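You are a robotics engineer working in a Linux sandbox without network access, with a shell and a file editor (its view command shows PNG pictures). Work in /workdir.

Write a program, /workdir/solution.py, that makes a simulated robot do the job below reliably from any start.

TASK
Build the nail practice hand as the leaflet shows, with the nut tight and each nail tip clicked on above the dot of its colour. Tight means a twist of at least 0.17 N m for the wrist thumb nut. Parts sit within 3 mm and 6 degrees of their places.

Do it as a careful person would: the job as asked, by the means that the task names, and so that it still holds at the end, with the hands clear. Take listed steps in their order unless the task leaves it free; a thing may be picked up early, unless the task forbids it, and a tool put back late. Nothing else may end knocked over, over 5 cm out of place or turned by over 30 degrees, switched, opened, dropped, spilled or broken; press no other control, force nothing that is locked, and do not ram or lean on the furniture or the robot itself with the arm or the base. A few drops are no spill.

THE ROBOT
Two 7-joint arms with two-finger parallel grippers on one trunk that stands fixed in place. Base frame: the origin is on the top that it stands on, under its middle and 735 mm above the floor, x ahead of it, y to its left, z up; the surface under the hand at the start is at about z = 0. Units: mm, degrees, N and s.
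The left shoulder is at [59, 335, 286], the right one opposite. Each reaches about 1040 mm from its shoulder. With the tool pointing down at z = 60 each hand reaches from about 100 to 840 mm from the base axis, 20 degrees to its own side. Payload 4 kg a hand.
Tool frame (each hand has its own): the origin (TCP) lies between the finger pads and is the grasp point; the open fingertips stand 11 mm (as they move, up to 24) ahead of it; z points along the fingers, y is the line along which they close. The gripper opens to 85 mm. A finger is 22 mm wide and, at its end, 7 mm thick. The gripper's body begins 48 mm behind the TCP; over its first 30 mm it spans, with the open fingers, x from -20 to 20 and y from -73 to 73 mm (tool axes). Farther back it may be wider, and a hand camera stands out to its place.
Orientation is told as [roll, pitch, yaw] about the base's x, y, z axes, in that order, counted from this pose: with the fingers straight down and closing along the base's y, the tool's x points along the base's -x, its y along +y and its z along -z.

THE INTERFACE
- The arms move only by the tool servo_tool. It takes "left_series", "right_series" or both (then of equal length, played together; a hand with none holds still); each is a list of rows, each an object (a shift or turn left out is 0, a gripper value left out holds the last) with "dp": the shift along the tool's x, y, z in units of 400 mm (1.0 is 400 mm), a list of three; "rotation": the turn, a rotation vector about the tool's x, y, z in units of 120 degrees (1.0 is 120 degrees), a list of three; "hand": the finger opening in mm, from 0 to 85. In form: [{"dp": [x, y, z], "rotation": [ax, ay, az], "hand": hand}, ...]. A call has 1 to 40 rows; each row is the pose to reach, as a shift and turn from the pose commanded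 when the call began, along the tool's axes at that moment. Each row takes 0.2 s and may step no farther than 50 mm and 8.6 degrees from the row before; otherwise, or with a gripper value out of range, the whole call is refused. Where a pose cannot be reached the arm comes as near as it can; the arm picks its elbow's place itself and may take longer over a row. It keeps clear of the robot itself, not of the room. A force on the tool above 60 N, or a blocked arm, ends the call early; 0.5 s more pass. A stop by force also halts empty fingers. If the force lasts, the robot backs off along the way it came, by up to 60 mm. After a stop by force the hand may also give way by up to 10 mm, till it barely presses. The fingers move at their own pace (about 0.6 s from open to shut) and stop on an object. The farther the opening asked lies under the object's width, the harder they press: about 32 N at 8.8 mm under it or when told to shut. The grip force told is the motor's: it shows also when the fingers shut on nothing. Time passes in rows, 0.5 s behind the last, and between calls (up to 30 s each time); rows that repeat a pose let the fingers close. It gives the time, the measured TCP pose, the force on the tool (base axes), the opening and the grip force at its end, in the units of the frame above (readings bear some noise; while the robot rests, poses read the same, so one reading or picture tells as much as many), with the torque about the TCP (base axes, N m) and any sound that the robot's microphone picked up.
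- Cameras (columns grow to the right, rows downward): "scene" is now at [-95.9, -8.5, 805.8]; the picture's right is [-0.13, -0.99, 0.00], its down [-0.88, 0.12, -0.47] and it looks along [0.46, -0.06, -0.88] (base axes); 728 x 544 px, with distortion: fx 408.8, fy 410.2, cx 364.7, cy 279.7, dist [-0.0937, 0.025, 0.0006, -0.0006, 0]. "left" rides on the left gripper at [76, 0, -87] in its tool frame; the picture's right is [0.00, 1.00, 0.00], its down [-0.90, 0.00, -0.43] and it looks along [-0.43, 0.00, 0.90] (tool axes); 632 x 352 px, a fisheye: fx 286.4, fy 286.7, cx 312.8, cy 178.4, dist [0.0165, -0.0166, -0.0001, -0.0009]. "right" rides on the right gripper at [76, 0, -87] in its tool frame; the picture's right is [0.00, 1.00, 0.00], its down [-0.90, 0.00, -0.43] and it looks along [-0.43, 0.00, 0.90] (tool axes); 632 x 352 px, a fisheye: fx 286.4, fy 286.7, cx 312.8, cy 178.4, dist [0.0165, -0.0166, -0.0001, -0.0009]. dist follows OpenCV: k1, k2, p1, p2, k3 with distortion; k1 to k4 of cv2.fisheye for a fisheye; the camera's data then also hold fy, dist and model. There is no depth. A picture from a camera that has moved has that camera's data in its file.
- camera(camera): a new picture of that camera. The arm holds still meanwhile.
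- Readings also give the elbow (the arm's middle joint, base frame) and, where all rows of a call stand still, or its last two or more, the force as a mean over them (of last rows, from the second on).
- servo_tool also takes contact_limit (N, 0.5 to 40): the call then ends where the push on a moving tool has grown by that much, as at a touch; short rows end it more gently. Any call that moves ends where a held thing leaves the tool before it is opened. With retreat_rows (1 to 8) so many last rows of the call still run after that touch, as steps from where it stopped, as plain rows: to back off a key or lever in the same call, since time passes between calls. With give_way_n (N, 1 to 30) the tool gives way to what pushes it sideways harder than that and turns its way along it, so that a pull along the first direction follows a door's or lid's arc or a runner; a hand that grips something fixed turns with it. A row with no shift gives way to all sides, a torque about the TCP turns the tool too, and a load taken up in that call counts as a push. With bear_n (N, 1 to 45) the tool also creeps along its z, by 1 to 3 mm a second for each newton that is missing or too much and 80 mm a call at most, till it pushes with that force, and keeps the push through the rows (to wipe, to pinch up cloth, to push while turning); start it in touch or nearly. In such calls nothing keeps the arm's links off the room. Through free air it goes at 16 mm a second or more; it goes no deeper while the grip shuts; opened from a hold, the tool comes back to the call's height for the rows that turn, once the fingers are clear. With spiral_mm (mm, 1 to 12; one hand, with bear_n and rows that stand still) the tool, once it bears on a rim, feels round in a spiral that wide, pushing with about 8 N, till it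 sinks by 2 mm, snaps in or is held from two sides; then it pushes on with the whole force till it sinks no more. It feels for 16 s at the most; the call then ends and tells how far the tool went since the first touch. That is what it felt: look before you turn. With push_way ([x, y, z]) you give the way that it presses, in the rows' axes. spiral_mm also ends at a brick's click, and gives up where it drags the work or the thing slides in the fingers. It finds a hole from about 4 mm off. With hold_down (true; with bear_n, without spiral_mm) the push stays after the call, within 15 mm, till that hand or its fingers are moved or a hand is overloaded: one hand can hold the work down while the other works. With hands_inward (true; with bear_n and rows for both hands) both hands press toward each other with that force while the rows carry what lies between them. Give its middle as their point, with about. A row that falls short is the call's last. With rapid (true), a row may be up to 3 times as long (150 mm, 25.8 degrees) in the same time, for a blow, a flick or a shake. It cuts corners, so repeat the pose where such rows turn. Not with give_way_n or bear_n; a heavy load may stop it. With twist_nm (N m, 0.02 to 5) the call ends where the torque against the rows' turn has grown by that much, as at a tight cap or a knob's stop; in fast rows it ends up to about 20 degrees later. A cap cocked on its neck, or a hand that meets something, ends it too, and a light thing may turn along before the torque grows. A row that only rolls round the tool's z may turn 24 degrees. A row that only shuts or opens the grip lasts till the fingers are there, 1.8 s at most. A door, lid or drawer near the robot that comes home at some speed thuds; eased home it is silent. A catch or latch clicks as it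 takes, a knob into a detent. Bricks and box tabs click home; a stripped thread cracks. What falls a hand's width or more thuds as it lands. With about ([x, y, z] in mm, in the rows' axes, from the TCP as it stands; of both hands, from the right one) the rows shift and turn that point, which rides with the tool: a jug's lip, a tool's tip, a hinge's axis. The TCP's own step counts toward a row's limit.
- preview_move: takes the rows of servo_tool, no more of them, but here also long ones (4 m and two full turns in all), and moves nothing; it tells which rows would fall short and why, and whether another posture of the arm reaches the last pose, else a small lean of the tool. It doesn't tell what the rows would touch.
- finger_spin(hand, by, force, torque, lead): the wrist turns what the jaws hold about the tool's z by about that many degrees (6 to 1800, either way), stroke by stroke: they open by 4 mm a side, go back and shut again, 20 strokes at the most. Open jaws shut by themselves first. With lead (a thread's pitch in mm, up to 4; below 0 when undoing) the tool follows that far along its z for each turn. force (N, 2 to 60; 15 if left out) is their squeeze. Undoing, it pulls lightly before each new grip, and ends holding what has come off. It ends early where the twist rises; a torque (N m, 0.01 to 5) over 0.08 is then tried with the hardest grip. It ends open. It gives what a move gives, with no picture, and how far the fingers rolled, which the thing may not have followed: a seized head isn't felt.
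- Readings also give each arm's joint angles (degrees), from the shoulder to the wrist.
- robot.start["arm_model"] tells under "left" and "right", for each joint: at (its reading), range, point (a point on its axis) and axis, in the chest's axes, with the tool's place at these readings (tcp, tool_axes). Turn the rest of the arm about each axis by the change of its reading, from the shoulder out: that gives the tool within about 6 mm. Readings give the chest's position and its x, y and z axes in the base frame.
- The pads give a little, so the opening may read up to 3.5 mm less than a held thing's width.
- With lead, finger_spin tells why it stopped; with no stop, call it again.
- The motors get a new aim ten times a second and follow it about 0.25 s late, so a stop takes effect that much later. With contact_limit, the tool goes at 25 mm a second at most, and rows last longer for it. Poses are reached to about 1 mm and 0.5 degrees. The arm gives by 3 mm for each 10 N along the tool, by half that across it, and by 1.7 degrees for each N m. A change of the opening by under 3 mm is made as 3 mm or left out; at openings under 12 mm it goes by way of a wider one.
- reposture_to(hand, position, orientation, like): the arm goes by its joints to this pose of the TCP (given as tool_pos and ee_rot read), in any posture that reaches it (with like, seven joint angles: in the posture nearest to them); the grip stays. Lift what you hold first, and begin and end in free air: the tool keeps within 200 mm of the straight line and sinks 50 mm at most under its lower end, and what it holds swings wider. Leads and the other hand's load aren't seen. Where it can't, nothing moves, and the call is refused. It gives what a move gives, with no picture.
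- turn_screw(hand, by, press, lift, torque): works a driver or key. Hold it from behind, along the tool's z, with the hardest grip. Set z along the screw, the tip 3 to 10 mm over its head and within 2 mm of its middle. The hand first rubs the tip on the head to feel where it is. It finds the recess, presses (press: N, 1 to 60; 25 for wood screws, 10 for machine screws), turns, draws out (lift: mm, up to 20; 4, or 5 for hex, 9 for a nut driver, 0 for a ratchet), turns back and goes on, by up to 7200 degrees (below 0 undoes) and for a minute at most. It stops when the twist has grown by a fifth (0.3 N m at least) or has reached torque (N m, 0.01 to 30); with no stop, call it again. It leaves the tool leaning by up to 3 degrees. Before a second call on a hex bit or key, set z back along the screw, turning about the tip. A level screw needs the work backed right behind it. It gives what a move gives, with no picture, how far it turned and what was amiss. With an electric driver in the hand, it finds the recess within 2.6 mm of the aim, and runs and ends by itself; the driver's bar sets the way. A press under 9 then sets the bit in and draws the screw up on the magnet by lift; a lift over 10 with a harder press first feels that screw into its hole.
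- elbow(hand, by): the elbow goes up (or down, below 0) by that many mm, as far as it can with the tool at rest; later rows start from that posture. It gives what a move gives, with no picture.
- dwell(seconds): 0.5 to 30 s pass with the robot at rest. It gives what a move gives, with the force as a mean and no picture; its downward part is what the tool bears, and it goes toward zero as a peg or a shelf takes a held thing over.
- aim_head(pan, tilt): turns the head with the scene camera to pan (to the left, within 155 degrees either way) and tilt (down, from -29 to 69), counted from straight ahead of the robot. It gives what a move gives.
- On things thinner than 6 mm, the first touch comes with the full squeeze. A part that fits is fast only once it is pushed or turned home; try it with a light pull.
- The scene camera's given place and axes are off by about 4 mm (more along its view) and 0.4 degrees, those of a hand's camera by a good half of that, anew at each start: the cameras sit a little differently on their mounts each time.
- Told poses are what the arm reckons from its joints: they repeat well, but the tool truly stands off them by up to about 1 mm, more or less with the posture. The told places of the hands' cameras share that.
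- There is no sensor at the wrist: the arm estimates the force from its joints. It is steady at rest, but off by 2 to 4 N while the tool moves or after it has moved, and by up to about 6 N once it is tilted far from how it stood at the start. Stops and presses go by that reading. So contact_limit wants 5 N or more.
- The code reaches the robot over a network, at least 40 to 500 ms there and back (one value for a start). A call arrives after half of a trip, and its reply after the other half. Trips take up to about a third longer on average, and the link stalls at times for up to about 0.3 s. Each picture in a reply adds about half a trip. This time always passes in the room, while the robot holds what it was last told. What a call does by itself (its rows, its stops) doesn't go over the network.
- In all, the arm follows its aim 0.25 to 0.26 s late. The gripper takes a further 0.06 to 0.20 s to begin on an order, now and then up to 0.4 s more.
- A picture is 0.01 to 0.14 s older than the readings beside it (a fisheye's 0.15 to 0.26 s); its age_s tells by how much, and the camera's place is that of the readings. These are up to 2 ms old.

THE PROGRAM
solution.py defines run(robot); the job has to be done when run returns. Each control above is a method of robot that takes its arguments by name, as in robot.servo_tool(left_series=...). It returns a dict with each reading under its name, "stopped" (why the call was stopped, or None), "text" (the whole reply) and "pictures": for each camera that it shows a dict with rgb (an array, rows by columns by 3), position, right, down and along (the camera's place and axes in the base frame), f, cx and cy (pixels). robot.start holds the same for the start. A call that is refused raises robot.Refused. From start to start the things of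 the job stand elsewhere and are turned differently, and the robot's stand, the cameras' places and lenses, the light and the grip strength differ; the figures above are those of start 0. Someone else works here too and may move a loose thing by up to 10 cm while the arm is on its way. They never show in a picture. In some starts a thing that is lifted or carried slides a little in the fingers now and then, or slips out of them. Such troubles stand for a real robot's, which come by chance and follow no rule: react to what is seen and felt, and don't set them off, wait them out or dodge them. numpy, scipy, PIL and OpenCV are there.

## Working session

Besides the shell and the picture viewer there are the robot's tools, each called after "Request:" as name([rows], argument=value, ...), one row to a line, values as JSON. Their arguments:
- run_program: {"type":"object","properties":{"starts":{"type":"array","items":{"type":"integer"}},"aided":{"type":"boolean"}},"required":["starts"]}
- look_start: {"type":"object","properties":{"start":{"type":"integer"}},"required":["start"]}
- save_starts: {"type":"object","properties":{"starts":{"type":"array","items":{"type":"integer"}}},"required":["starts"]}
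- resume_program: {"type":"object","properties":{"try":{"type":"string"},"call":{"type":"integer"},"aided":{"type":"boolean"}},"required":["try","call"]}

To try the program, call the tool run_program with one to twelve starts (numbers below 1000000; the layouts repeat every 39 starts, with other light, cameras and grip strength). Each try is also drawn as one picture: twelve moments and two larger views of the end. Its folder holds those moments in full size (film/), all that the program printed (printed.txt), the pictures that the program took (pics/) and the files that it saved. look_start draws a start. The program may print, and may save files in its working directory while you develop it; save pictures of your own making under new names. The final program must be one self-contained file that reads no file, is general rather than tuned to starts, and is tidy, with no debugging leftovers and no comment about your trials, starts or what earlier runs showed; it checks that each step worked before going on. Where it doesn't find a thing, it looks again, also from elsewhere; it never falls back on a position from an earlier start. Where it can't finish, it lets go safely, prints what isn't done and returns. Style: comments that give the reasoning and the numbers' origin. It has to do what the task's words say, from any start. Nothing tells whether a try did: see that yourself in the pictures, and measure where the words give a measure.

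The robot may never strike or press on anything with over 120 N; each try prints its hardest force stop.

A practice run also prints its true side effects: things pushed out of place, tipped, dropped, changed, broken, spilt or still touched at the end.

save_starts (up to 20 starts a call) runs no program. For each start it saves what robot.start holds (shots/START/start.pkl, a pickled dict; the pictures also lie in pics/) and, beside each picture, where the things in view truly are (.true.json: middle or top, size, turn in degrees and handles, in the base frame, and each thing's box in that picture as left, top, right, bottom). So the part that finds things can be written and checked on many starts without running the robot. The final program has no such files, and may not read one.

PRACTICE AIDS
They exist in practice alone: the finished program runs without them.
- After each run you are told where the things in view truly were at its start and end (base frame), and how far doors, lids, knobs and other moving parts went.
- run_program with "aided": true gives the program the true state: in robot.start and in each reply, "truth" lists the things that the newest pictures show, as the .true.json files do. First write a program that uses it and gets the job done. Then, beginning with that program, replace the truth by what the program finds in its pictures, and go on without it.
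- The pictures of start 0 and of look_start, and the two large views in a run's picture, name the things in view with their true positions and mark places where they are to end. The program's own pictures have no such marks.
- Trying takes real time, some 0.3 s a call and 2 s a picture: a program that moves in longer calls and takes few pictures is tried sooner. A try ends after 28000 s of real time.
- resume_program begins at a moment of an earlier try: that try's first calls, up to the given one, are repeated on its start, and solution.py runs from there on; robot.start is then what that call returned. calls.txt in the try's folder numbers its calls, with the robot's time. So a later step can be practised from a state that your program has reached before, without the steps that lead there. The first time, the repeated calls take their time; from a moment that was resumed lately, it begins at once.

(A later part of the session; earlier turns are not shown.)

```bash
cd /workdir && cat src/00_head.py src/10_geometry.py src/20_vision.py
```

```text
"""Build the nail practice hand."""
import copy
import itertools
from dataclasses import dataclass, field, replace

import cv2
import numpy as np
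from scipy import ndimage
from scipy.optimize import least_squares
from scipy.spatial import ConvexHull
from scipy.spatial.distance import cdist
from scipy.spatial.transform import Rotation


class Trouble(Exception):
    """A step did not work; the caller may look again and retry."""


# --------------------------------------------------------------------------
# Geometry (mm and degrees throughout)
# --------------------------------------------------------------------------
UP = np.array([0.0, 0.0, 1.0])
FINGERS_DOWN = np.diag([-1.0, 1.0, -1.0])  # tool axes at orientation [0, 0, 0]


def wrap(angle):
    return (angle + 180.0) % 360.0 - 180.0


def toward(angle):
    """Level unit vector."""
    return np.array([np.cos(np.radians(angle)), np.sin(np.radians(angle)), 0.0])


def bearing(v):
    return np.degrees(np.arctan2(v[1], v[0]))


def turn_z(angle):
    c, s = toward(angle)[:2]
    return np.array([[c, -s, 0.0], [s, c, 0.0], [0.0, 0.0, 1.0]])


def turn_y(angle):
    c, s = toward(angle)[:2]
    return np.array([[c, 0.0, s], [0.0, 1.0, 0.0], [-s, 0.0, c]])


class Pose:
    """A rigid frame: origin p and axes R (as columns)."""

    def __init__(self, p, R):
        self.p, self.R = np.array(p, float), np.array(R, float)

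    def __mul__(self, other):
        return Pose(self.p + self.R @ other.p, self.R @ other.R)

    def inverse(self):
        return Pose(-self.R.T @ self.p, self.R.T)

    def out(self, points):
        """Points of this frame, told in the outer frame."""
        return np.asarray(points, float) @ self.R.T + self.p

    def into(self, points):
        return (np.asarray(points, float) - self.p) @ self.R

    def shifted(self, shift):
        return Pose(self.p + shift, self.R)

    def raised(self, height):
        return self.shifted(height * UP)

    def nudged(self, step):
        """Shifted by step[:3] and turned by step[3:] about its own origin, in outer axes."""
        return Pose(self.p + step[:3], Rotation.from_rotvec(step[3:], degrees=True).as_matrix() @ self.R)

    def step_to(self, other):
        return np.r_[other.p - self.p, Rotation.from_matrix(other.R @ self.R.T).as_rotvec(degrees=True)]

    @property
    def yaw(self):
        """Turn about the vertical, read off the y axis: that one stays level in a tool that leans."""
        return wrap(bearing(self.R[:, 1]) - 90.0)

    @property
    def tilt(self):
        return np.degrees(np.arccos(np.clip(self.R[2, 2], -1, 1)))


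def between(start, goal, step, turn=7.0, most=1000):
    """Poses on the straight way to the goal, at most `step` mm and `turn` degrees apart."""
    way = start.step_to(goal)
    count = int(np.clip(np.ceil(max(np.linalg.norm(way[:3]) / step, np.linalg.norm(way[3:]) / turn)), 1, most))
    return [start.nudged(way * (k + 1) / count) for k in range(count)]


def flat(x, y, z, yaw=0.0):
    """Pose of a thing that lies level."""
    return Pose((x, y, z), turn_z(yaw))


def tool_pose(p, heading, lean=0.0):
    """The tool with its camera on the side `heading`, pointing `lean` degrees out to that side.

    The line along which the jaws close always stays level.
    """
    return Pose(p, turn_z(heading + 180.0) @ turn_y(lean) @ FINGERS_DOWN)


def heading_and_lean(tool):
    return wrap(tool.yaw + 180.0), np.degrees(np.arctan2(tool.R[2, 0], -tool.R[2, 2]))


def box_distance(points, low, high):
    """Signed distance from an axis-parallel box, below zero inside."""
    d = np.maximum(np.asarray(low) - points, points - np.asarray(high))
    return np.linalg.norm(np.maximum(d, 0), axis=-1) + np.minimum(d.max(axis=-1), 0)


def post_distance(points, centre, radius, height):
    """Signed distance from an upright cylinder that stands on the table."""
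    d = np.stack([np.linalg.norm(points[..., :2] - centre, axis=-1) - radius, points[..., 2] - height], -1)
    return np.linalg.norm(np.maximum(d, 0), axis=-1) + np.minimum(d.max(axis=-1), 0)


# --------------------------------------------------------------------------
# Seeing: pictures, and fitting a known shape to the edges in them
# --------------------------------------------------------------------------
OWN = (0, 0, 0)  # as a tint: whatever tells the piece's own colour from its surroundings


class Solid:
    """A convex piece of a thing, given by points; a flat one is a mark on a face (a hole, a dot).

    `tint` holds the weights of red, green and blue whose sum rises on stepping into its outline;
    pieces of one tint merge into one outline. Without a tint it only hides what lies behind it.
    """

    def __init__(self, points, tint=None, weight=1.0):
        self.points, self.tint, self.weight = np.array(points, float), tint, weight
        self.planes = None
        if np.ptp(self.points[:, 2]) > 0:
            hull = ConvexHull(self.points)
            self.points, self.planes = self.points[hull.vertices], np.unique(hull.equations.round(6), axis=0)
        self.low, self.high = self.points.min(0), self.points.max(0)

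    def distance(self, points):
        """Below zero inside; rather too small off the corners."""
        return (points @ self.planes[:, :3].T + self.planes[:, 3]).max(1)

    def rim(self, eye, spacing):
        """Points along the outline as seen from `eye`, and the outline's outward normals in space."""
        rays = self.points - eye
        axis = rays.mean(0) / np.linalg.norm(rays.mean(0))
        across = np.cross(axis, np.eye(3)[np.argmin(np.abs(axis))])
        seen = (rays @ np.stack([across, np.cross(axis, across)], 1)) / (rays @ axis)[:, None]
        corners = self.points[cv2.convexHull(np.float32(1000 * seen), returnPoints=False)[:, 0]]
        sides = np.roll(corners, -1, 0) - corners
        normals = np.cross(sides, corners - eye)
        lengths = np.linalg.norm(normals, axis=1)
        normals /= lengths[:, None] + 1e-9
        normals *= np.sign(np.sum(normals * (corners - self.points.mean(0))))
        ends = np.cumsum(lengths) / np.linalg.norm(rays.mean(0))
        count = max(int(ends[-1] / spacing), 12)
        along = (np.arange(count) + 0.5) * ends[-1] / count
        k = np.searchsorted(ends, along)
        share = 1 - (ends[k] - along) / np.diff(ends, prepend=0)[k]
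        return corners[k] + share[:, None] * sides[k], normals[k]

    def crossed(self, eye, points, behind=False, margin=0.0):
        """Whether it lies between the eye and each point; with `behind`, anywhere on that line of sight."""
        if self.planes is None:
            return np.zeros(len(points), bool)
        height = self.planes[:, :3] @ eye + self.planes[:, 3] - margin
        slope = (points - eye) @ self.planes[:, :3].T
        cuts = -height / np.where(np.abs(slope) < 1e-9, 1e-9, slope)
        enters = np.where(slope < 0, cuts, 0).max(1)
        leaves = np.where(slope >= 0, cuts, np.inf).min(1)
        return (enters < leaves) & (behind | (enters < 1 - (1.0 + 2 * margin) / np.linalg.norm(points - eye, axis=1)))


def circle(x, y, z, radius, count=24):
    return np.array([(x, y, z) + radius * toward(angle) for angle in np.arange(count) * 360 / count])


def prism(outline, bottom, top):
    return np.array([(x, y, z) for x, y, *_ in outline for z in (bottom, top)])


def oblong(x, y, width, length, corner=0.0):
    """Outline of a rectangle with rounded corners."""
    arcs = np.array([toward(angle)[:2] for angle in range(9, 360, 18)])
    return (x, y) + corner * arcs + np.sign(arcs) * (width / 2 - corner, length / 2 - corner)


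def jaw_solids(opening):
    """The jaws as the hand camera sees them, in the tool frame."""
    tip, inner = fingertip_reach(opening), opening / 2
    pad = [(x, inner + y, tip - z) for x in (-11, 11) for y, z in ((0, 0), (7.5, 0), (0, 39), (13, 39))]
    link = [(x, y, z) for x in (-19, 19) for y, z in
            ((inner + 2, tip - 40), (inner + 30, tip - 48), (8, -85), (70, -85))]
    return [Solid(np.array(points) * (1, side, 1)) for points in (pad, link) for side in (1, -1)]


class Picture:
    """A picture with its camera. `blinds` are (pose, solids) of things known to block the view."""

    def __init__(self, data, mount=np.zeros(6), blinds=()):
        self.rgb, self.blinds = np.float32(data["rgb"]), list(blinds)
        self.focal, self.centre = np.array([data["f"], data["fy"]]), np.array([data["cx"], data["cy"]])
        self.bend, self.fisheye = np.array(data["dist"]), data["model"] == "fisheye"
        axes = Rotation.from_matrix(np.array([data["right"], data["down"], data["along"]]).T)
        self.told = Pose(data["position"], axes.as_matrix())
        self.remount(mount)

    def remount(self, mount):
        self.camera = self.told * flat(0, 0, 0).nudged(mount)

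    def behind(self, blinds):
        """The same picture with more things in the way."""
        twin = copy.copy(self)
        twin.blinds = self.blinds + list(blinds)
        return twin

    def without(self, solids):
        """The same picture, for looking at a thing that is among its blinds."""
        twin = copy.copy(self)
        twin.blinds = [blind for blind in self.blinds if blind[1] is not solids]
        return twin

    def pixels(self, points):
        q = self.camera.into(points)
        off_axis = np.hypot(q[..., 0], q[..., 1]) + 1e-9
        angle = np.minimum(np.arctan2(off_axis, q[..., 2]), 1.3)
        if self.fisheye:
            radius = angle * np.polyval(np.r_[self.bend[::-1], 1], angle ** 2)
        else:  # the tangential terms shift by under a pixel and are left out
            radius = np.tan(angle) * np.polyval(np.r_[self.bend[[4, 1, 0]], 1], np.minimum(np.tan(angle) ** 2, 2))
        return q[..., :2] * (radius / off_axis)[..., None] * self.focal + self.centre

    def colours(self, pixels):
        """Colours at a two-dimensional array of pixel places."""
        return cv2.remap(self.rgb, np.float32(pixels), None, cv2.INTER_LINEAR, borderMode=cv2.BORDER_REPLICATE)

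    def frames(self, pixels, margin=3):
        inside = ((pixels > margin) & (pixels < np.array(self.rgb.shape[1::-1]) - 1 - margin)).all(-1)
        if self.fisheye:  # black beyond the lens's circle
            inside &= np.linalg.norm(pixels - self.centre, axis=-1) < 308 - margin
        return inside

    def shows(self, points, margin=1.5):
        clear = self.frames(self.pixels(points))
        for pose, solids in self.blinds:
            for solid in solids:
                clear &= ~solid.crossed(pose.into(self.camera.p), pose.into(points), margin=margin)
        return clear

    def scale_at(self, point):
        """Millimetres a pixel."""
        return np.linalg.norm(point - self.camera.p) / self.focal[0]


class TopView:
    """A picture laid out on a level square: x along the columns, y along the rows."""

    def __init__(self, picture, centre, size, step):
        self.step, self.corner = step, np.array(centre, float) - (size / 2, size / 2, 0)
        count = int(size / step) + 1
        pixels = picture.pixels(self.place(np.stack(np.meshgrid(np.arange(count), np.arange(count)), -1)))
        self.rgb = picture.colours(pixels)
        coarse = np.arange(0, count + 5, 6)  # hidden parts are found on a coarser grid, to save time
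        places = self.place(np.stack(np.meshgrid(coarse, coarse), -1))
        shown = picture.shows(places.reshape(-1, 3)).reshape(places.shape[:2])
        self.shown = np.kron(shown, np.ones((6, 6), bool))[3:count + 3, 3:count + 3] & picture.frames(pixels)

    def place(self, cells):
        cells = np.asarray(cells, float)
        return self.corner + self.step * np.concatenate([cells, 0 * cells[..., :1]], -1)

    def cell(self, points):
        return (np.asarray(points)[..., :2] - self.corner[:2]) / self.step

    def blurred(self, image, width):
        return cv2.GaussianBlur(np.float32(image), (0, 0), width / self.step)


@dataclass
class Edges:
    """Points of a shape's outline and the edges found next to them in one picture."""
    picture: Picture
    points: np.ndarray  # in the shape's frame
    found: np.ndarray  # pixels
    normals: np.ndarray  # outward, in the picture
    weights: np.ndarray  # 0 where there is no edge
    pieces: np.ndarray  # which solid each point belongs to
    hidden: int  # how many more points are out of sight

    def misses(self, pose):
        return np.sum((self.picture.pixels(pose.out(self.points)) - self.found) * self.normals, 1)


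def find_edges(picture, solids, pose, reach):
    """Look up to `reach` pixels to both sides of the outline for a step in each piece's tint."""
    eye, scale = pose.into(picture.camera.p), picture.scale_at(pose.p)
    points, outward, pieces = [], [], []
    for k, solid in enumerate(solids):
        if solid.tint is not None:
            rim, normals = solid.rim(eye, max(3 * scale, np.ptp(solid.points) / 25))
            free = np.ones(len(rim), bool)
            for other in solids:
                if other is not solid:
                    merges = other.tint == solid.tint
                    free &= ~other.crossed(eye, rim + merges * scale * normals, behind=merges)
            points.append(rim[free])
            outward.append(normals[free])
            pieces += [k] * free.sum()
    points, outward, pieces = np.vstack(points), np.vstack(outward), np.array(pieces, int)
    shown = picture.shows(pose.out(points), margin=1.0 + scale)
    points, outward, pieces = points[shown], outward[shown], pieces[shown]
    if len(points) < 6:
        return None
    pixels = picture.pixels(pose.out(points))
    normals = picture.pixels(pose.out(points + 0.1 * outward)) - pixels
    normals /= np.linalg.norm(normals, axis=1, keepdims=True)
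    offsets = np.arange(-round(reach) - 2, round(reach) + 2.1, 0.5)
    lines = pixels[:, None] + offsets[:, None] * normals[:, None]
    sideways = normals[:, None, ::-1] * (1, -1)
    colours = sum(picture.colours(lines + k * sideways) for k in (-1, 0, 1)) / 3
    tints = np.array([solids[k].tint for k in pieces], float)
    for k in set(pieces):
        if solids[k].tint == OWN:
            its = pieces == k
            inner = picture.pixels(pose.out((points[its] + solids[k].points.mean(0)) / 2))
            contrast = np.median(picture.colours(inner[None])[0], 0) - colours[its, -3:].mean(1)
            contrast -= 0.94 * contrast.mean(1, keepdims=True)  # shade changes brightness more than hue
            tints[its] = contrast / (np.linalg.norm(contrast, axis=1, keepdims=True) + 0.5)
    fall = -2 * ndimage.gaussian_filter1d(np.einsum("nsc,nc->ns", colours, tints), 1.5, order=1, mode="nearest")
    peaks = (fall >= np.roll(fall, 1, 1)) & (fall > np.roll(fall, -1, 1)) & (np.abs(offsets) <= reach + 1)
    liking = np.where(peaks, fall, 0) * np.exp(-0.5 * (offsets / reach) ** 2)
    k, n = np.clip(liking.argmax(1), 1, len(offsets) - 2), np.arange(len(points))
    before, peak, after = fall[n, k - 1], fall[n, k], fall[n, k + 1]
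    place = offsets[k] + 0.25 * (after - before) / np.maximum(2 * peak - before - after, 1e-3)
    # Tints are scaled so that grain makes steps of about 1 a pixel, and clear edges 5 or more.
    weights = np.clip((peak - 1.5) / 4, 0, 1) * peaks[n, k] * [solids[k].weight for k in pieces]
    return Edges(picture, points, pixels + place[:, None] * normals, normals, weights, pieces, int((~shown).sum()))


@dataclass
class Fit:
    pose: Pose
    match: float = 0.0  # share of the visible outline that lies on an edge, 0 to 1
    seen: float = 0.0  # share of the outline that is visible
    scatter: float = 1.0  # of the edges about the outline, in pixels
    edges: list = field(default_factory=list)


def fit(pictures, solids, guess, spread, reach=4.0, axes=np.eye(3)):
    """Shift and turn a shape until its outline lies on the edges of the pictures.

    `spread` tells how far it may be from the guess (3 shifts and 3 turns, along `axes`);
    `reach` (mm) how far from the outline edges are looked for at first.
    """
    # Bright colours bleed outward by up to a pixel, so each tint's outline may also swell as a whole.
    tints = sorted({solid.tint for solid in solids if solid.tint is not None})
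    spread = np.r_[np.maximum(spread, 1e-3), [0.25] * len(tints)]

    def moved(step):
        return guess.nudged(np.r_[axes @ step[:3], axes @ step[3:6]])

    step = np.zeros(len(spread))
    for share in (1.0, 1.0, 0.6, 0.3, 0.0, 0.0):
        reaches = [max(share * reach / picture.scale_at(guess.p), 2.0) for picture in pictures]
        sets = [find_edges(picture, solids, moved(step), r) for picture, r in zip(pictures, reaches)]
        sets = [edges for edges in sets if edges]
        if not sets:
            return Fit(guess)
        weights = np.concatenate([edges.weights for edges in sets])
        pieces = [solids[k] for edges in sets for k in edges.pieces]
        swells = np.array([6 + tints.index(piece.tint) for piece in pieces])

        def misses(step):
            pose = moved(step)
            return np.concatenate([edges.misses(pose) for edges in sets]) + step[swells]

        miss = misses(step)
        slopes = np.stack([misses(step + 0.05 * e) - miss for e in np.eye(len(step))], 1) / 0.05
        for _ in range(3):  # Gauss-Newton; an edge far from the others' consensus counts less and less
            trust = weights / (1 + (miss / (0.5 * max(reaches))) ** 2) ** 2
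            step = step - np.linalg.solve((slopes.T * trust) @ slopes + np.diag(spread ** -2.0),
                                          (slopes.T * trust) @ miss + step / spread ** 2)
            miss = misses(step)
    return Fit(moved(step), match=weights @ np.exp(-0.5 * miss ** 2) / sum(piece.weight for piece in pieces),
               seen=len(pieces) / (len(pieces) + sum(edges.hidden for edges in sets)),
               scatter=np.sqrt((weights @ np.minimum(miss ** 2, 0.5) + 0.5) / (weights.sum() + 1)), edges=sets)
```

```bash
cd /workdir && cat src/25_parts.py src/30_find.py
```

```text
# --------------------------------------------------------------------------
# The kit, as measured in calibrated pictures. Each frame has its origin under the part's middle;
# fingers and nail tips point along -y.
# --------------------------------------------------------------------------
SKIN, HOLE, WHITE = (1.07, -0.43, -0.43), (-0.3, -0.1, 0.0), (-0.4, 0.0, 0.7)
DARK, GREEN = (-0.1, -0.3, -0.1), (-0.6, 1.0, -0.4)

HAND_OUTLINE = np.array([
    (21.8, 52.9), (9.8, 59.0), (-14.1, 59.1), (-21.9, 57.3), (-29.8, 50.5), (-34.0, 41.8), (-38.6, 28.6),
    (-46.0, 0.1), (-48.4, -24.8), (-48.3, -40.7), (-44.7, -46.5), (-40.0, -49.8), (-20.1, -55.8), (6.9, -59.2),
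    (29.9, -54.5), (36.1, -48.3), (43.3, -28.3), (49.8, -2.0), (47.9, 9.0), (39.2, 26.6), (29.4, 42.5)])
BLOCK_OUTLINE = np.vstack([HAND_OUTLINE[:8], [(-48.6, -25.8), (26.9, -25.8), (26.9, 46.6)]])
PIN_HOLES = np.array([(-8.2, -6.8), (-4.2, 33.1)])  # in palm and back alike; the second takes the stud
LEDGE, BLOCK_TOP, BACK_TOP = 12.0, 24.0, 12.0  # the fingers lie on the palm's ledge, the back on its block
PEG_TOP, RING_TOP, NAIL_BED, TENON_TOP = 23.5, 10.0, 10.5, 12.0
RING_FROM_END, TENON_FROM_END, SOCKET = 8.2, 12.6, 4.0  # the socket lies off the tip's middle, to its blunt end

FINGER_SIZES = {"thumb": (71.0, 21.7), "finger": (89.1, 17.6), "long finger": (103.1, 17.8),
                "little finger": (75.0, 15.4)}
# From the thumb to the little finger: kind, peg on the palm, direction, dot on the rest.
DIGITS = [("thumb", (38.7, 0.1), 55.9, (85.7, 6.8)), ("finger", (26.7, -44.9), 20.9, (46.7, -81.4)),
          ("long finger", (5.7, -48.9), 5.9, (4.6, -104.7)), ("finger", (-16.3, -45.9), -9.1, (-42.1, -87.1)),
          ("little finger", (-38.3, -38.8), -26.1, (-83.0, -59.6))]
HUES = {"red": 359.0, "pink": 339.0, "purple": 278.0, "teal": 175.0}  # and white, which has none
TIPS = [f"{colour} tip" for colour in (*HUES, "white")]

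REST_SIZE, REST_TOP, GUIDE_TOP, STUD_TOP = (196.0, 232.0), 14.0, 47.0, 62.0
PALM_ON_REST = flat(-11.7, 46.5, REST_TOP)
TRAY_SIZE, TRAY_FLOOR, TRAY_RIM = (280.0, 240.0), 4.0, 9.0

# The leaflet stands like an easel. Its print, in brightness 0 to 9, in squares of 20 mm from the top down:
LEAFLET_PRINT = """777777777777777999998 899757998778998799987 998999999999999999897 832369766897677986787
                   511268555785557866667 643487656887669866688 899978888999999988888 899757999999999856558
                   999999888996555525328 985799676673324635328 777887555875438622217 877778887999999622337"""
LEAFLET_FOOT, LEAFLET_SLOPE, LEAFLET_TOP = -96.0, 0.64, 265.0


def ring_of(kind):
    return np.array([0.0, FINGER_SIZES[kind][0] / 2 - RING_FROM_END, 0.0])


def tenon_of(kind):
    return np.array([0.0, TENON_FROM_END - FINGER_SIZES[kind][0] / 2, 0.0])


def finger_shape(kind):
    length, width = FINGER_SIZES[kind]
    ring, tenon, end = ring_of(kind)[1], tenon_of(kind)[1], -length / 2

    def section(y, breadth, height):
        return [(side * across * breadth / 2, y, up * height) for side in (1, -1)
                for across, up in ((0.87, 0.0), (1.0, 0.57), (0.68, 0.85), (0.25, 1.0))]

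    knuckles = ring - 12.5 - 0.15 * length, ring + 14.2 - 0.56 * length
    return [Solid(prism(circle(0, ring, 0, 9.2), 0, RING_TOP), SKIN),
            Solid(section(ring - 6, 12.3 + 0.16 * width, 10.3) + section(knuckles[0], width, 16.3)
                  + section(knuckles[1], 0.98 * width, 16.5) + section(end + 18, 0.91 * width, 11.3), SKIN),
            Solid(section(end + 18, 0.91 * width, 11.0) + section(end + 7, 0.86 * width, NAIL_BED)
                  + section(end + 2, 0.7 * width, 9.0) + section(end, 0.43 * width, 6.5), SKIN),
            Solid(circle(0, ring, RING_TOP, 3.3), HOLE, 2.0),
            Solid(prism(oblong(0, tenon, 5.1, 8.1), TENON_TOP - 0.5, TENON_TOP), WHITE, 2.0)]


def tip_shape():
    """An egg, blunt toward the knuckle, with upright sides under a dome."""
    half = [(1.3, 12.2), (3.4, 11.5), (5.2, 9.65), (6.6, 6.1), (7.1, 1.0), (6.55, -4.05), (5.3, -8.1),
            (3.85, -10.65), (1.65, -12.2)]
    return [Solid([(side * x * across, y * along, z) for x, y in half for side in (1, -1) for across, along, z in
                   ((0.98, 0.98, 0.0), (1.0, 1.0, 4.8), (0.8, 0.88, 6.6), (0.3, 0.5, 8.0))], OWN)]


def rest_shape():
    solids = [Solid(prism(oblong(0, 0, *REST_SIZE, 16), 0, REST_TOP), DARK, 0.5)]
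    solids += [Solid(circle(*dot, REST_TOP, 5.0), OWN, 2.0) for *_, dot in DIGITS]
    for kind, _, direction, dot in DIGITS:  # a cradle with two cheeks lies 21 mm short of each dot
        cradle = prism(oblong(0, 21, FINGER_SIZES[kind][1] + 7, 14), REST_TOP, REST_TOP + LEDGE + 6)
        solids.append(Solid(flat(*dot, 0, direction).out(cradle)))
    return solids + [Solid(PALM_ON_REST.out(prism(circle(*hole, 0, 3.0, 8), 0, top - REST_TOP)))
                     for hole, top in zip(PIN_HOLES, (GUIDE_TOP, STUD_TOP))]


def rim_shape():
    width, length = TRAY_SIZE
    bars = [oblong(side * (width / 2 - 2.5), 0, 5, length - 12) for side in (1, -1)]
    bars += [oblong(0, side * (length / 2 - 2.5), width - 12, 5) for side in (1, -1)]
    bars += [circle(a * (width / 2 - 8), b * (length / 2 - 8), 0, 6, 8) for a in (1, -1) for b in (1, -1)]
    return [Solid(prism(bar, 0, TRAY_RIM)) for bar in bars]


SHAPES = {
    "rest": rest_shape(),
    "rim": rim_shape(),
    **{kind: [Solid(prism(oblong(0, 0, *TRAY_SIZE, 12), 0, TRAY_RIM), tint)]
       for kind, tint in (("green tray", GREEN), ("grey tray", DARK))},
    "leaflet": [Solid([(x, y, z) for x in (-210, 210) for y, z in (
        (LEAFLET_FOOT, 0), (LEAFLET_FOOT + LEAFLET_SLOPE * LEAFLET_TOP, LEAFLET_TOP), (100, LEAFLET_TOP), (100, 0))])],
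    "palm": [Solid(prism(HAND_OUTLINE, 0, LEDGE), SKIN), Solid(prism(BLOCK_OUTLINE, 0, BLOCK_TOP), SKIN),
             *(Solid(circle(*hole, BLOCK_TOP, 3.3), HOLE, 2.0) for hole in PIN_HOLES),
             *(Solid(np.vstack([prism(circle(*peg, 0, 2.85, 12), LEDGE, PEG_TOP - 1.5),
                                circle(*peg, PEG_TOP, 1.9, 12)]), WHITE) for _, peg, *_ in DIGITS)],
    "back": [Solid(prism(HAND_OUTLINE, 0, BACK_TOP), SKIN),
             *(Solid(circle(*hole, BACK_TOP, 3.3), HOLE, 2.0) for hole in PIN_HOLES)],
    "nut": [Solid(prism(circle(0, 0, 0, 12.2), 0, 14.0), DARK), Solid(circle(0, 0, 14.0, 3.15), HOLE, 2.0)],
    **{kind: finger_shape(kind) for kind in FINGER_SIZES},
    **{kind: tip_shape() for kind in TIPS},
}


@dataclass(eq=False)
class Part:
    kind: str
    pose: Pose  # of a loose part in the base frame, of a built one in the rest's, of a held one in the tool's


def points_of(kind):
    return np.vstack([solid.points for solid in SHAPES[kind]])


# --------------------------------------------------------------------------
# Finding things in a picture without knowing where they are
# --------------------------------------------------------------------------
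WORK_AREA = np.array([450.0, 100.0, 0.0]), 1400.0  # middle and side of a square that holds all the arms reach


def balanced(view):
    """The view's colours with the light's cast taken out: the table top is grey."""
    rgb = view.rgb[view.shown]
    level = rgb.mean(1, keepdims=True)
    grey = (np.ptp(rgb, axis=1) < 0.16 * level[:, 0]) & (level[:, 0] > 90) & (level[:, 0] < 248)
    return view.rgb / (np.median(rgb[grey] / level[grey], 0) if grey.sum() > 200 else 1.0)


def hue_and_chroma(rgb):
    red, green, blue = np.moveaxis(np.asarray(rgb, float), -1, 0)
    a, b = red - (green + blue) / 2, 0.866 * (green - blue)
    return np.degrees(np.arctan2(b, a)) % 360, np.hypot(a, b)


def find_slabs(view, size, inside):
    """Poses of rectangles that have an edge along their sides and `inside` true within; likeliest first."""
    shade = view.blurred(np.log(view.rgb + 20), 1.5)
    middle, best, turn = (np.array(view.shown.shape) - 1) / 2, -np.ones(view.shown.shape), np.zeros(view.shown.shape)
    width, length = np.round(np.array(size) / view.step).astype(int)
    for yaw in range(0, 180, 4):
        spin = cv2.getRotationMatrix2D(tuple(middle), yaw, 1.0)
        turned, filled, shown = (cv2.warpAffine(np.float32(image), spin, view.shown.shape, borderMode=border)
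                                 for image, border in ((shade, cv2.BORDER_REPLICATE), (inside, 0), (view.shown, 0)))
        sides = []
        for axis, span, window in ((1, width, (3, int(0.85 * length))), (0, length, (int(0.85 * width), 3))):
            # A tenth in brightness from cell to cell is a full edge; what is hidden counts as a third of one.
            edge = np.minimum(np.abs(np.gradient(turned, axis=axis)).max(2) / 0.1, 1)
            edge = cv2.blur(ndimage.maximum_filter1d(edge, 3, axis) * shown + 0.3 * (1 - shown), window)
            sides += [np.roll(edge, span // 2, axis), np.roll(edge, -(span // 2), axis)]
        box = int(0.9 * width), int(0.9 * length)
        score = np.prod(sides, 0) ** 0.25 * cv2.blur(filled * shown, box) / np.maximum(cv2.blur(shown, box), 0.6)
        score = cv2.warpAffine(score, spin, view.shown.shape, flags=cv2.WARP_INVERSE_MAP + cv2.INTER_LINEAR)
        turn[score > best], best = yaw, np.maximum(score, best)
    rows, columns = np.nonzero((best == ndimage.maximum_filter(best, int(min(width, length)))) & (best > 0.2))
    return [flat(*view.place((columns[k], rows[k]))[:2], 0, turn[rows[k], columns[k]])
            for k in np.argsort(-best[rows, columns])[:3]]


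def level_spread(shift, height=0.5, turn=5.0):
    """For `fit`: a thing that lies level."""
    return [shift, shift, height, 0.05, 0.05, turn]


def find_rest(picture, centre, size):
    """The rest is the dark slab; its dots tell which way round it lies."""
    view = TopView(picture, (*centre[:2], 10.0), size, 3.0)
    level = view.rgb.mean(2)
    dark = (level < 0.8 * np.percentile(level[view.shown], 75)) & (hue_and_chroma(balanced(view))[1] < 30)
    skin = is_skin(balanced(view))  # what is built on it so far
    fits = [fit([picture], SHAPES["rest"], slab * flat(0, 0, 0, turn), level_spread(6), reach=9)
            for slab in find_slabs(view, REST_SIZE, dark + 0.6 * skin) for turn in (0, 180)]
    return max(fits, key=lambda found: found.match * found.seen ** 0.3, default=Fit(flat(*centre)))


def find_trays(picture, rest):
    """The green and the grey tray, for their floors and rims matter to the jaws."""
    view = TopView(picture, WORK_AREA[0] + 6 * UP, WORK_AREA[1], 3.0)
    hue, chroma = hue_and_chroma(balanced(view))
    free = box_distance(rest.into(view.place(np.indices(hue.shape).T))[..., :2], (-98, -116), (98, 116)) > 0
    trays = []
    for kind, inside in (("green tray", (chroma > 12) & (hue > 70) & (hue < 160)),
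                         ("grey tray", (chroma < 12) & (view.rgb.mean(2) > 60) & (view.rgb.mean(2) < 200) & free)):
        for slab in find_slabs(view, TRAY_SIZE, inside)[:1]:
            trays.append(Part(kind, fit([picture], SHAPES[kind], slab, level_spread(5), reach=8).pose))
    return trays


def find_leaflet(picture):
    """(likeness, pose): the print is laid over the picture for every place and turn."""
    shades = np.array([[int(digit) for digit in row] for row in LEAFLET_PRINT.split()], float)
    shades = (shades - shades.mean()) / shades.std()
    heights = 240.0 - 20.0 * np.arange(len(shades))
    views = [TopView(picture, WORK_AREA[0] + z * UP, WORK_AREA[1] + 400, 5.0) for z in heights]
    layers = [view.blurred(view.rgb.mean(2), 7.0) for view in views]
    best = (0.0, None)
    margin, count = 56, len(layers[0])  # the print reaches 280 mm from its middle at the most
    for yaw in range(0, 360, 4):
        product = total = squares = 0.0
        for row, layer, z in zip(shades, layers, heights):
            for shade, x in zip(row, range(-200, 201, 20)):
                a, b, _ = np.round(turn_z(yaw) @ (x, LEAFLET_FOOT + LEAFLET_SLOPE * z, 0) / 5.0).astype(int) + margin
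                patch = layer[b:b + count - 2 * margin:2, a:a + count - 2 * margin:2]
                product, total, squares = product + shade * patch, total + patch, squares + patch ** 2
        likeness = product / shades.size / np.sqrt(squares / shades.size - (total / shades.size) ** 2 + 50)
        row, column = np.unravel_index(likeness.argmax(), likeness.shape)
        if likeness[row, column] > best[0]:
            best = likeness[row, column], flat(*views[0].place(2 * np.array([column, row]) + margin)[:2], 0, yaw)
    return best


def is_skin(rgb):
    hue, chroma = hue_and_chroma(rgb)
    return (chroma > 20) & (hue > 8) & (hue < 66)


def colour_name(rgb):
    hue, chroma = hue_and_chroma(rgb)
    gaps = {name: abs(wrap(hue - HUES[name])) for name in HUES}
    return min(gaps, key=gaps.get) if chroma > 22 and min(gaps.values()) < 20 else "white"


def blobs(view, mask, least, most):
    """(middle, direction of the long axis, length, width, cells) of each patch of `least` to `most` mm2."""
    mask = ndimage.binary_opening(mask & view.shown, iterations=1 if view.step > 1.2 else 2)
    labels, _ = ndimage.label(mask)
    for k, window in enumerate(ndimage.find_objects(labels)):
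        cells = np.argwhere(ndimage.binary_fill_holes(labels[window] == k + 1)) + (window[0].start, window[1].start)
        if least < len(cells) * view.step ** 2 < most:
            points = view.place(cells[:, ::-1])
            axes = np.linalg.eigh(np.cov(points[:, :2].T))[1]
            width, length = np.ptp(points[:, :2] @ axes, axis=0) + view.step
            yield points.mean(0), bearing(axes[:, 1]), length, width, tuple(cells.T)


def guess_parts(view):
    """For each patch of a part's colour and size: its middle and the (kind, turn) it might be."""
    rgb = balanced(view)
    hue, chroma = hue_and_chroma(view.blurred(rgb, 0.8))
    level = view.blurred(rgb.mean(2), 0.8)
    window = 2 * int(22 / view.step) + 1

    def against_ground(image):
        return image - cv2.medianBlur(np.uint8(np.clip(image, 0, 255)), window)

    for middle, axis, length, width, _ in blobs(view, is_skin(view.blurred(rgb, 0.8)), 700, 15000):
        if width > 70 and length < 150:
            yield middle, [(kind, axis + turn + way) for kind in ("palm", "back")
                           for way in (90, -90) for turn in (-20, 0, 20)]
        elif width < 40:
            yield middle, [(kind, axis + way) for kind, size in FINGER_SIZES.items()
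                           for way in (90, -90) if abs(length - size[0] - 2) < 14]
    # The white tip is cream: warmer than the table even where it is no brighter.
    pale = view.blurred(against_ground(level) + 1.5 * against_ground(rgb[..., 0] - rgb[..., 2] + 128), 1.2)
    masks = [(chroma > 22) & (np.abs(wrap(hue - middle)) < half) for middle, half in ((342, 26), (282, 32), (178, 22))]
    masks.append((pale > np.maximum(0.45 * ndimage.maximum_filter(pale, window // 2), 7)) & (chroma < 38))
    for mask in masks:
        for middle, axis, length, width, cells in blobs(view, mask, 110, 560):
            kind = colour_name(np.median(rgb[cells], 0)) + " tip"
            if length < 38 and (mask is masks[-1]) == (kind == "white tip"):
                yield middle, [(kind, axis + 90), (kind, axis - 90)]
    ground = level - against_ground(level)
    for middle, _, length, width, _ in blobs(view, (level < 0.62 * ground) & (chroma < 35) & (ground > 90), 300, 1100):
        if length < 45:
            yield middle, [("nut", 0.0)]


def merit(found):
    """Which of two fits to the same patch is the better: mirror images differ only in their scatter."""
    return found.match - found.scatter


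def on_bare_ground(view, rgb, kind, pose):
    """Whether table, tray or rest lies round the part, not the wood or print that has the same colours."""
    points = np.vstack([solid.points for solid in SHAPES[kind]])
    cells = view.cell(pose.out(circle(0, 0, 0, 1) * (np.abs(points).max(0) + 12)))
    rows, columns = np.clip(np.round(cells[:, ::-1]).astype(int), 0, len(rgb) - 1).T
    hue, chroma = hue_and_chroma(rgb[rows, columns])
    return np.mean(((chroma < 16) | ((hue > 70) & (hue < 190))) & (rgb[rows, columns].mean(1) > 45)) > 0.65


def find_parts(picture, centre, size, ground):
    """All (kind, fit) in a square; `ground` gives the height of what a point lies over."""
    view = TopView(picture, (*centre[:2], 10.0), size, np.clip(0.8 * picture.scale_at(centre), 1.0, 1.6))
    rgb, found = balanced(view), []
    for middle, guesses in guess_parts(view):
        place = (*middle[:2], ground(middle))
        fits = [(kind, fit([picture], SHAPES[kind], flat(*place, yaw), level_spread(6, turn=15),
                           reach=9 if kind in ("palm", "back") else 5)) for kind, yaw in guesses]
        for kind, best in sorted(fits, key=lambda pair: -merit(pair[1]))[:1]:
            if best.seen > 0.7 and best.match > 0.5 and on_bare_ground(view, rgb, kind, best.pose):
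                found.append((kind, best))
    return found
```

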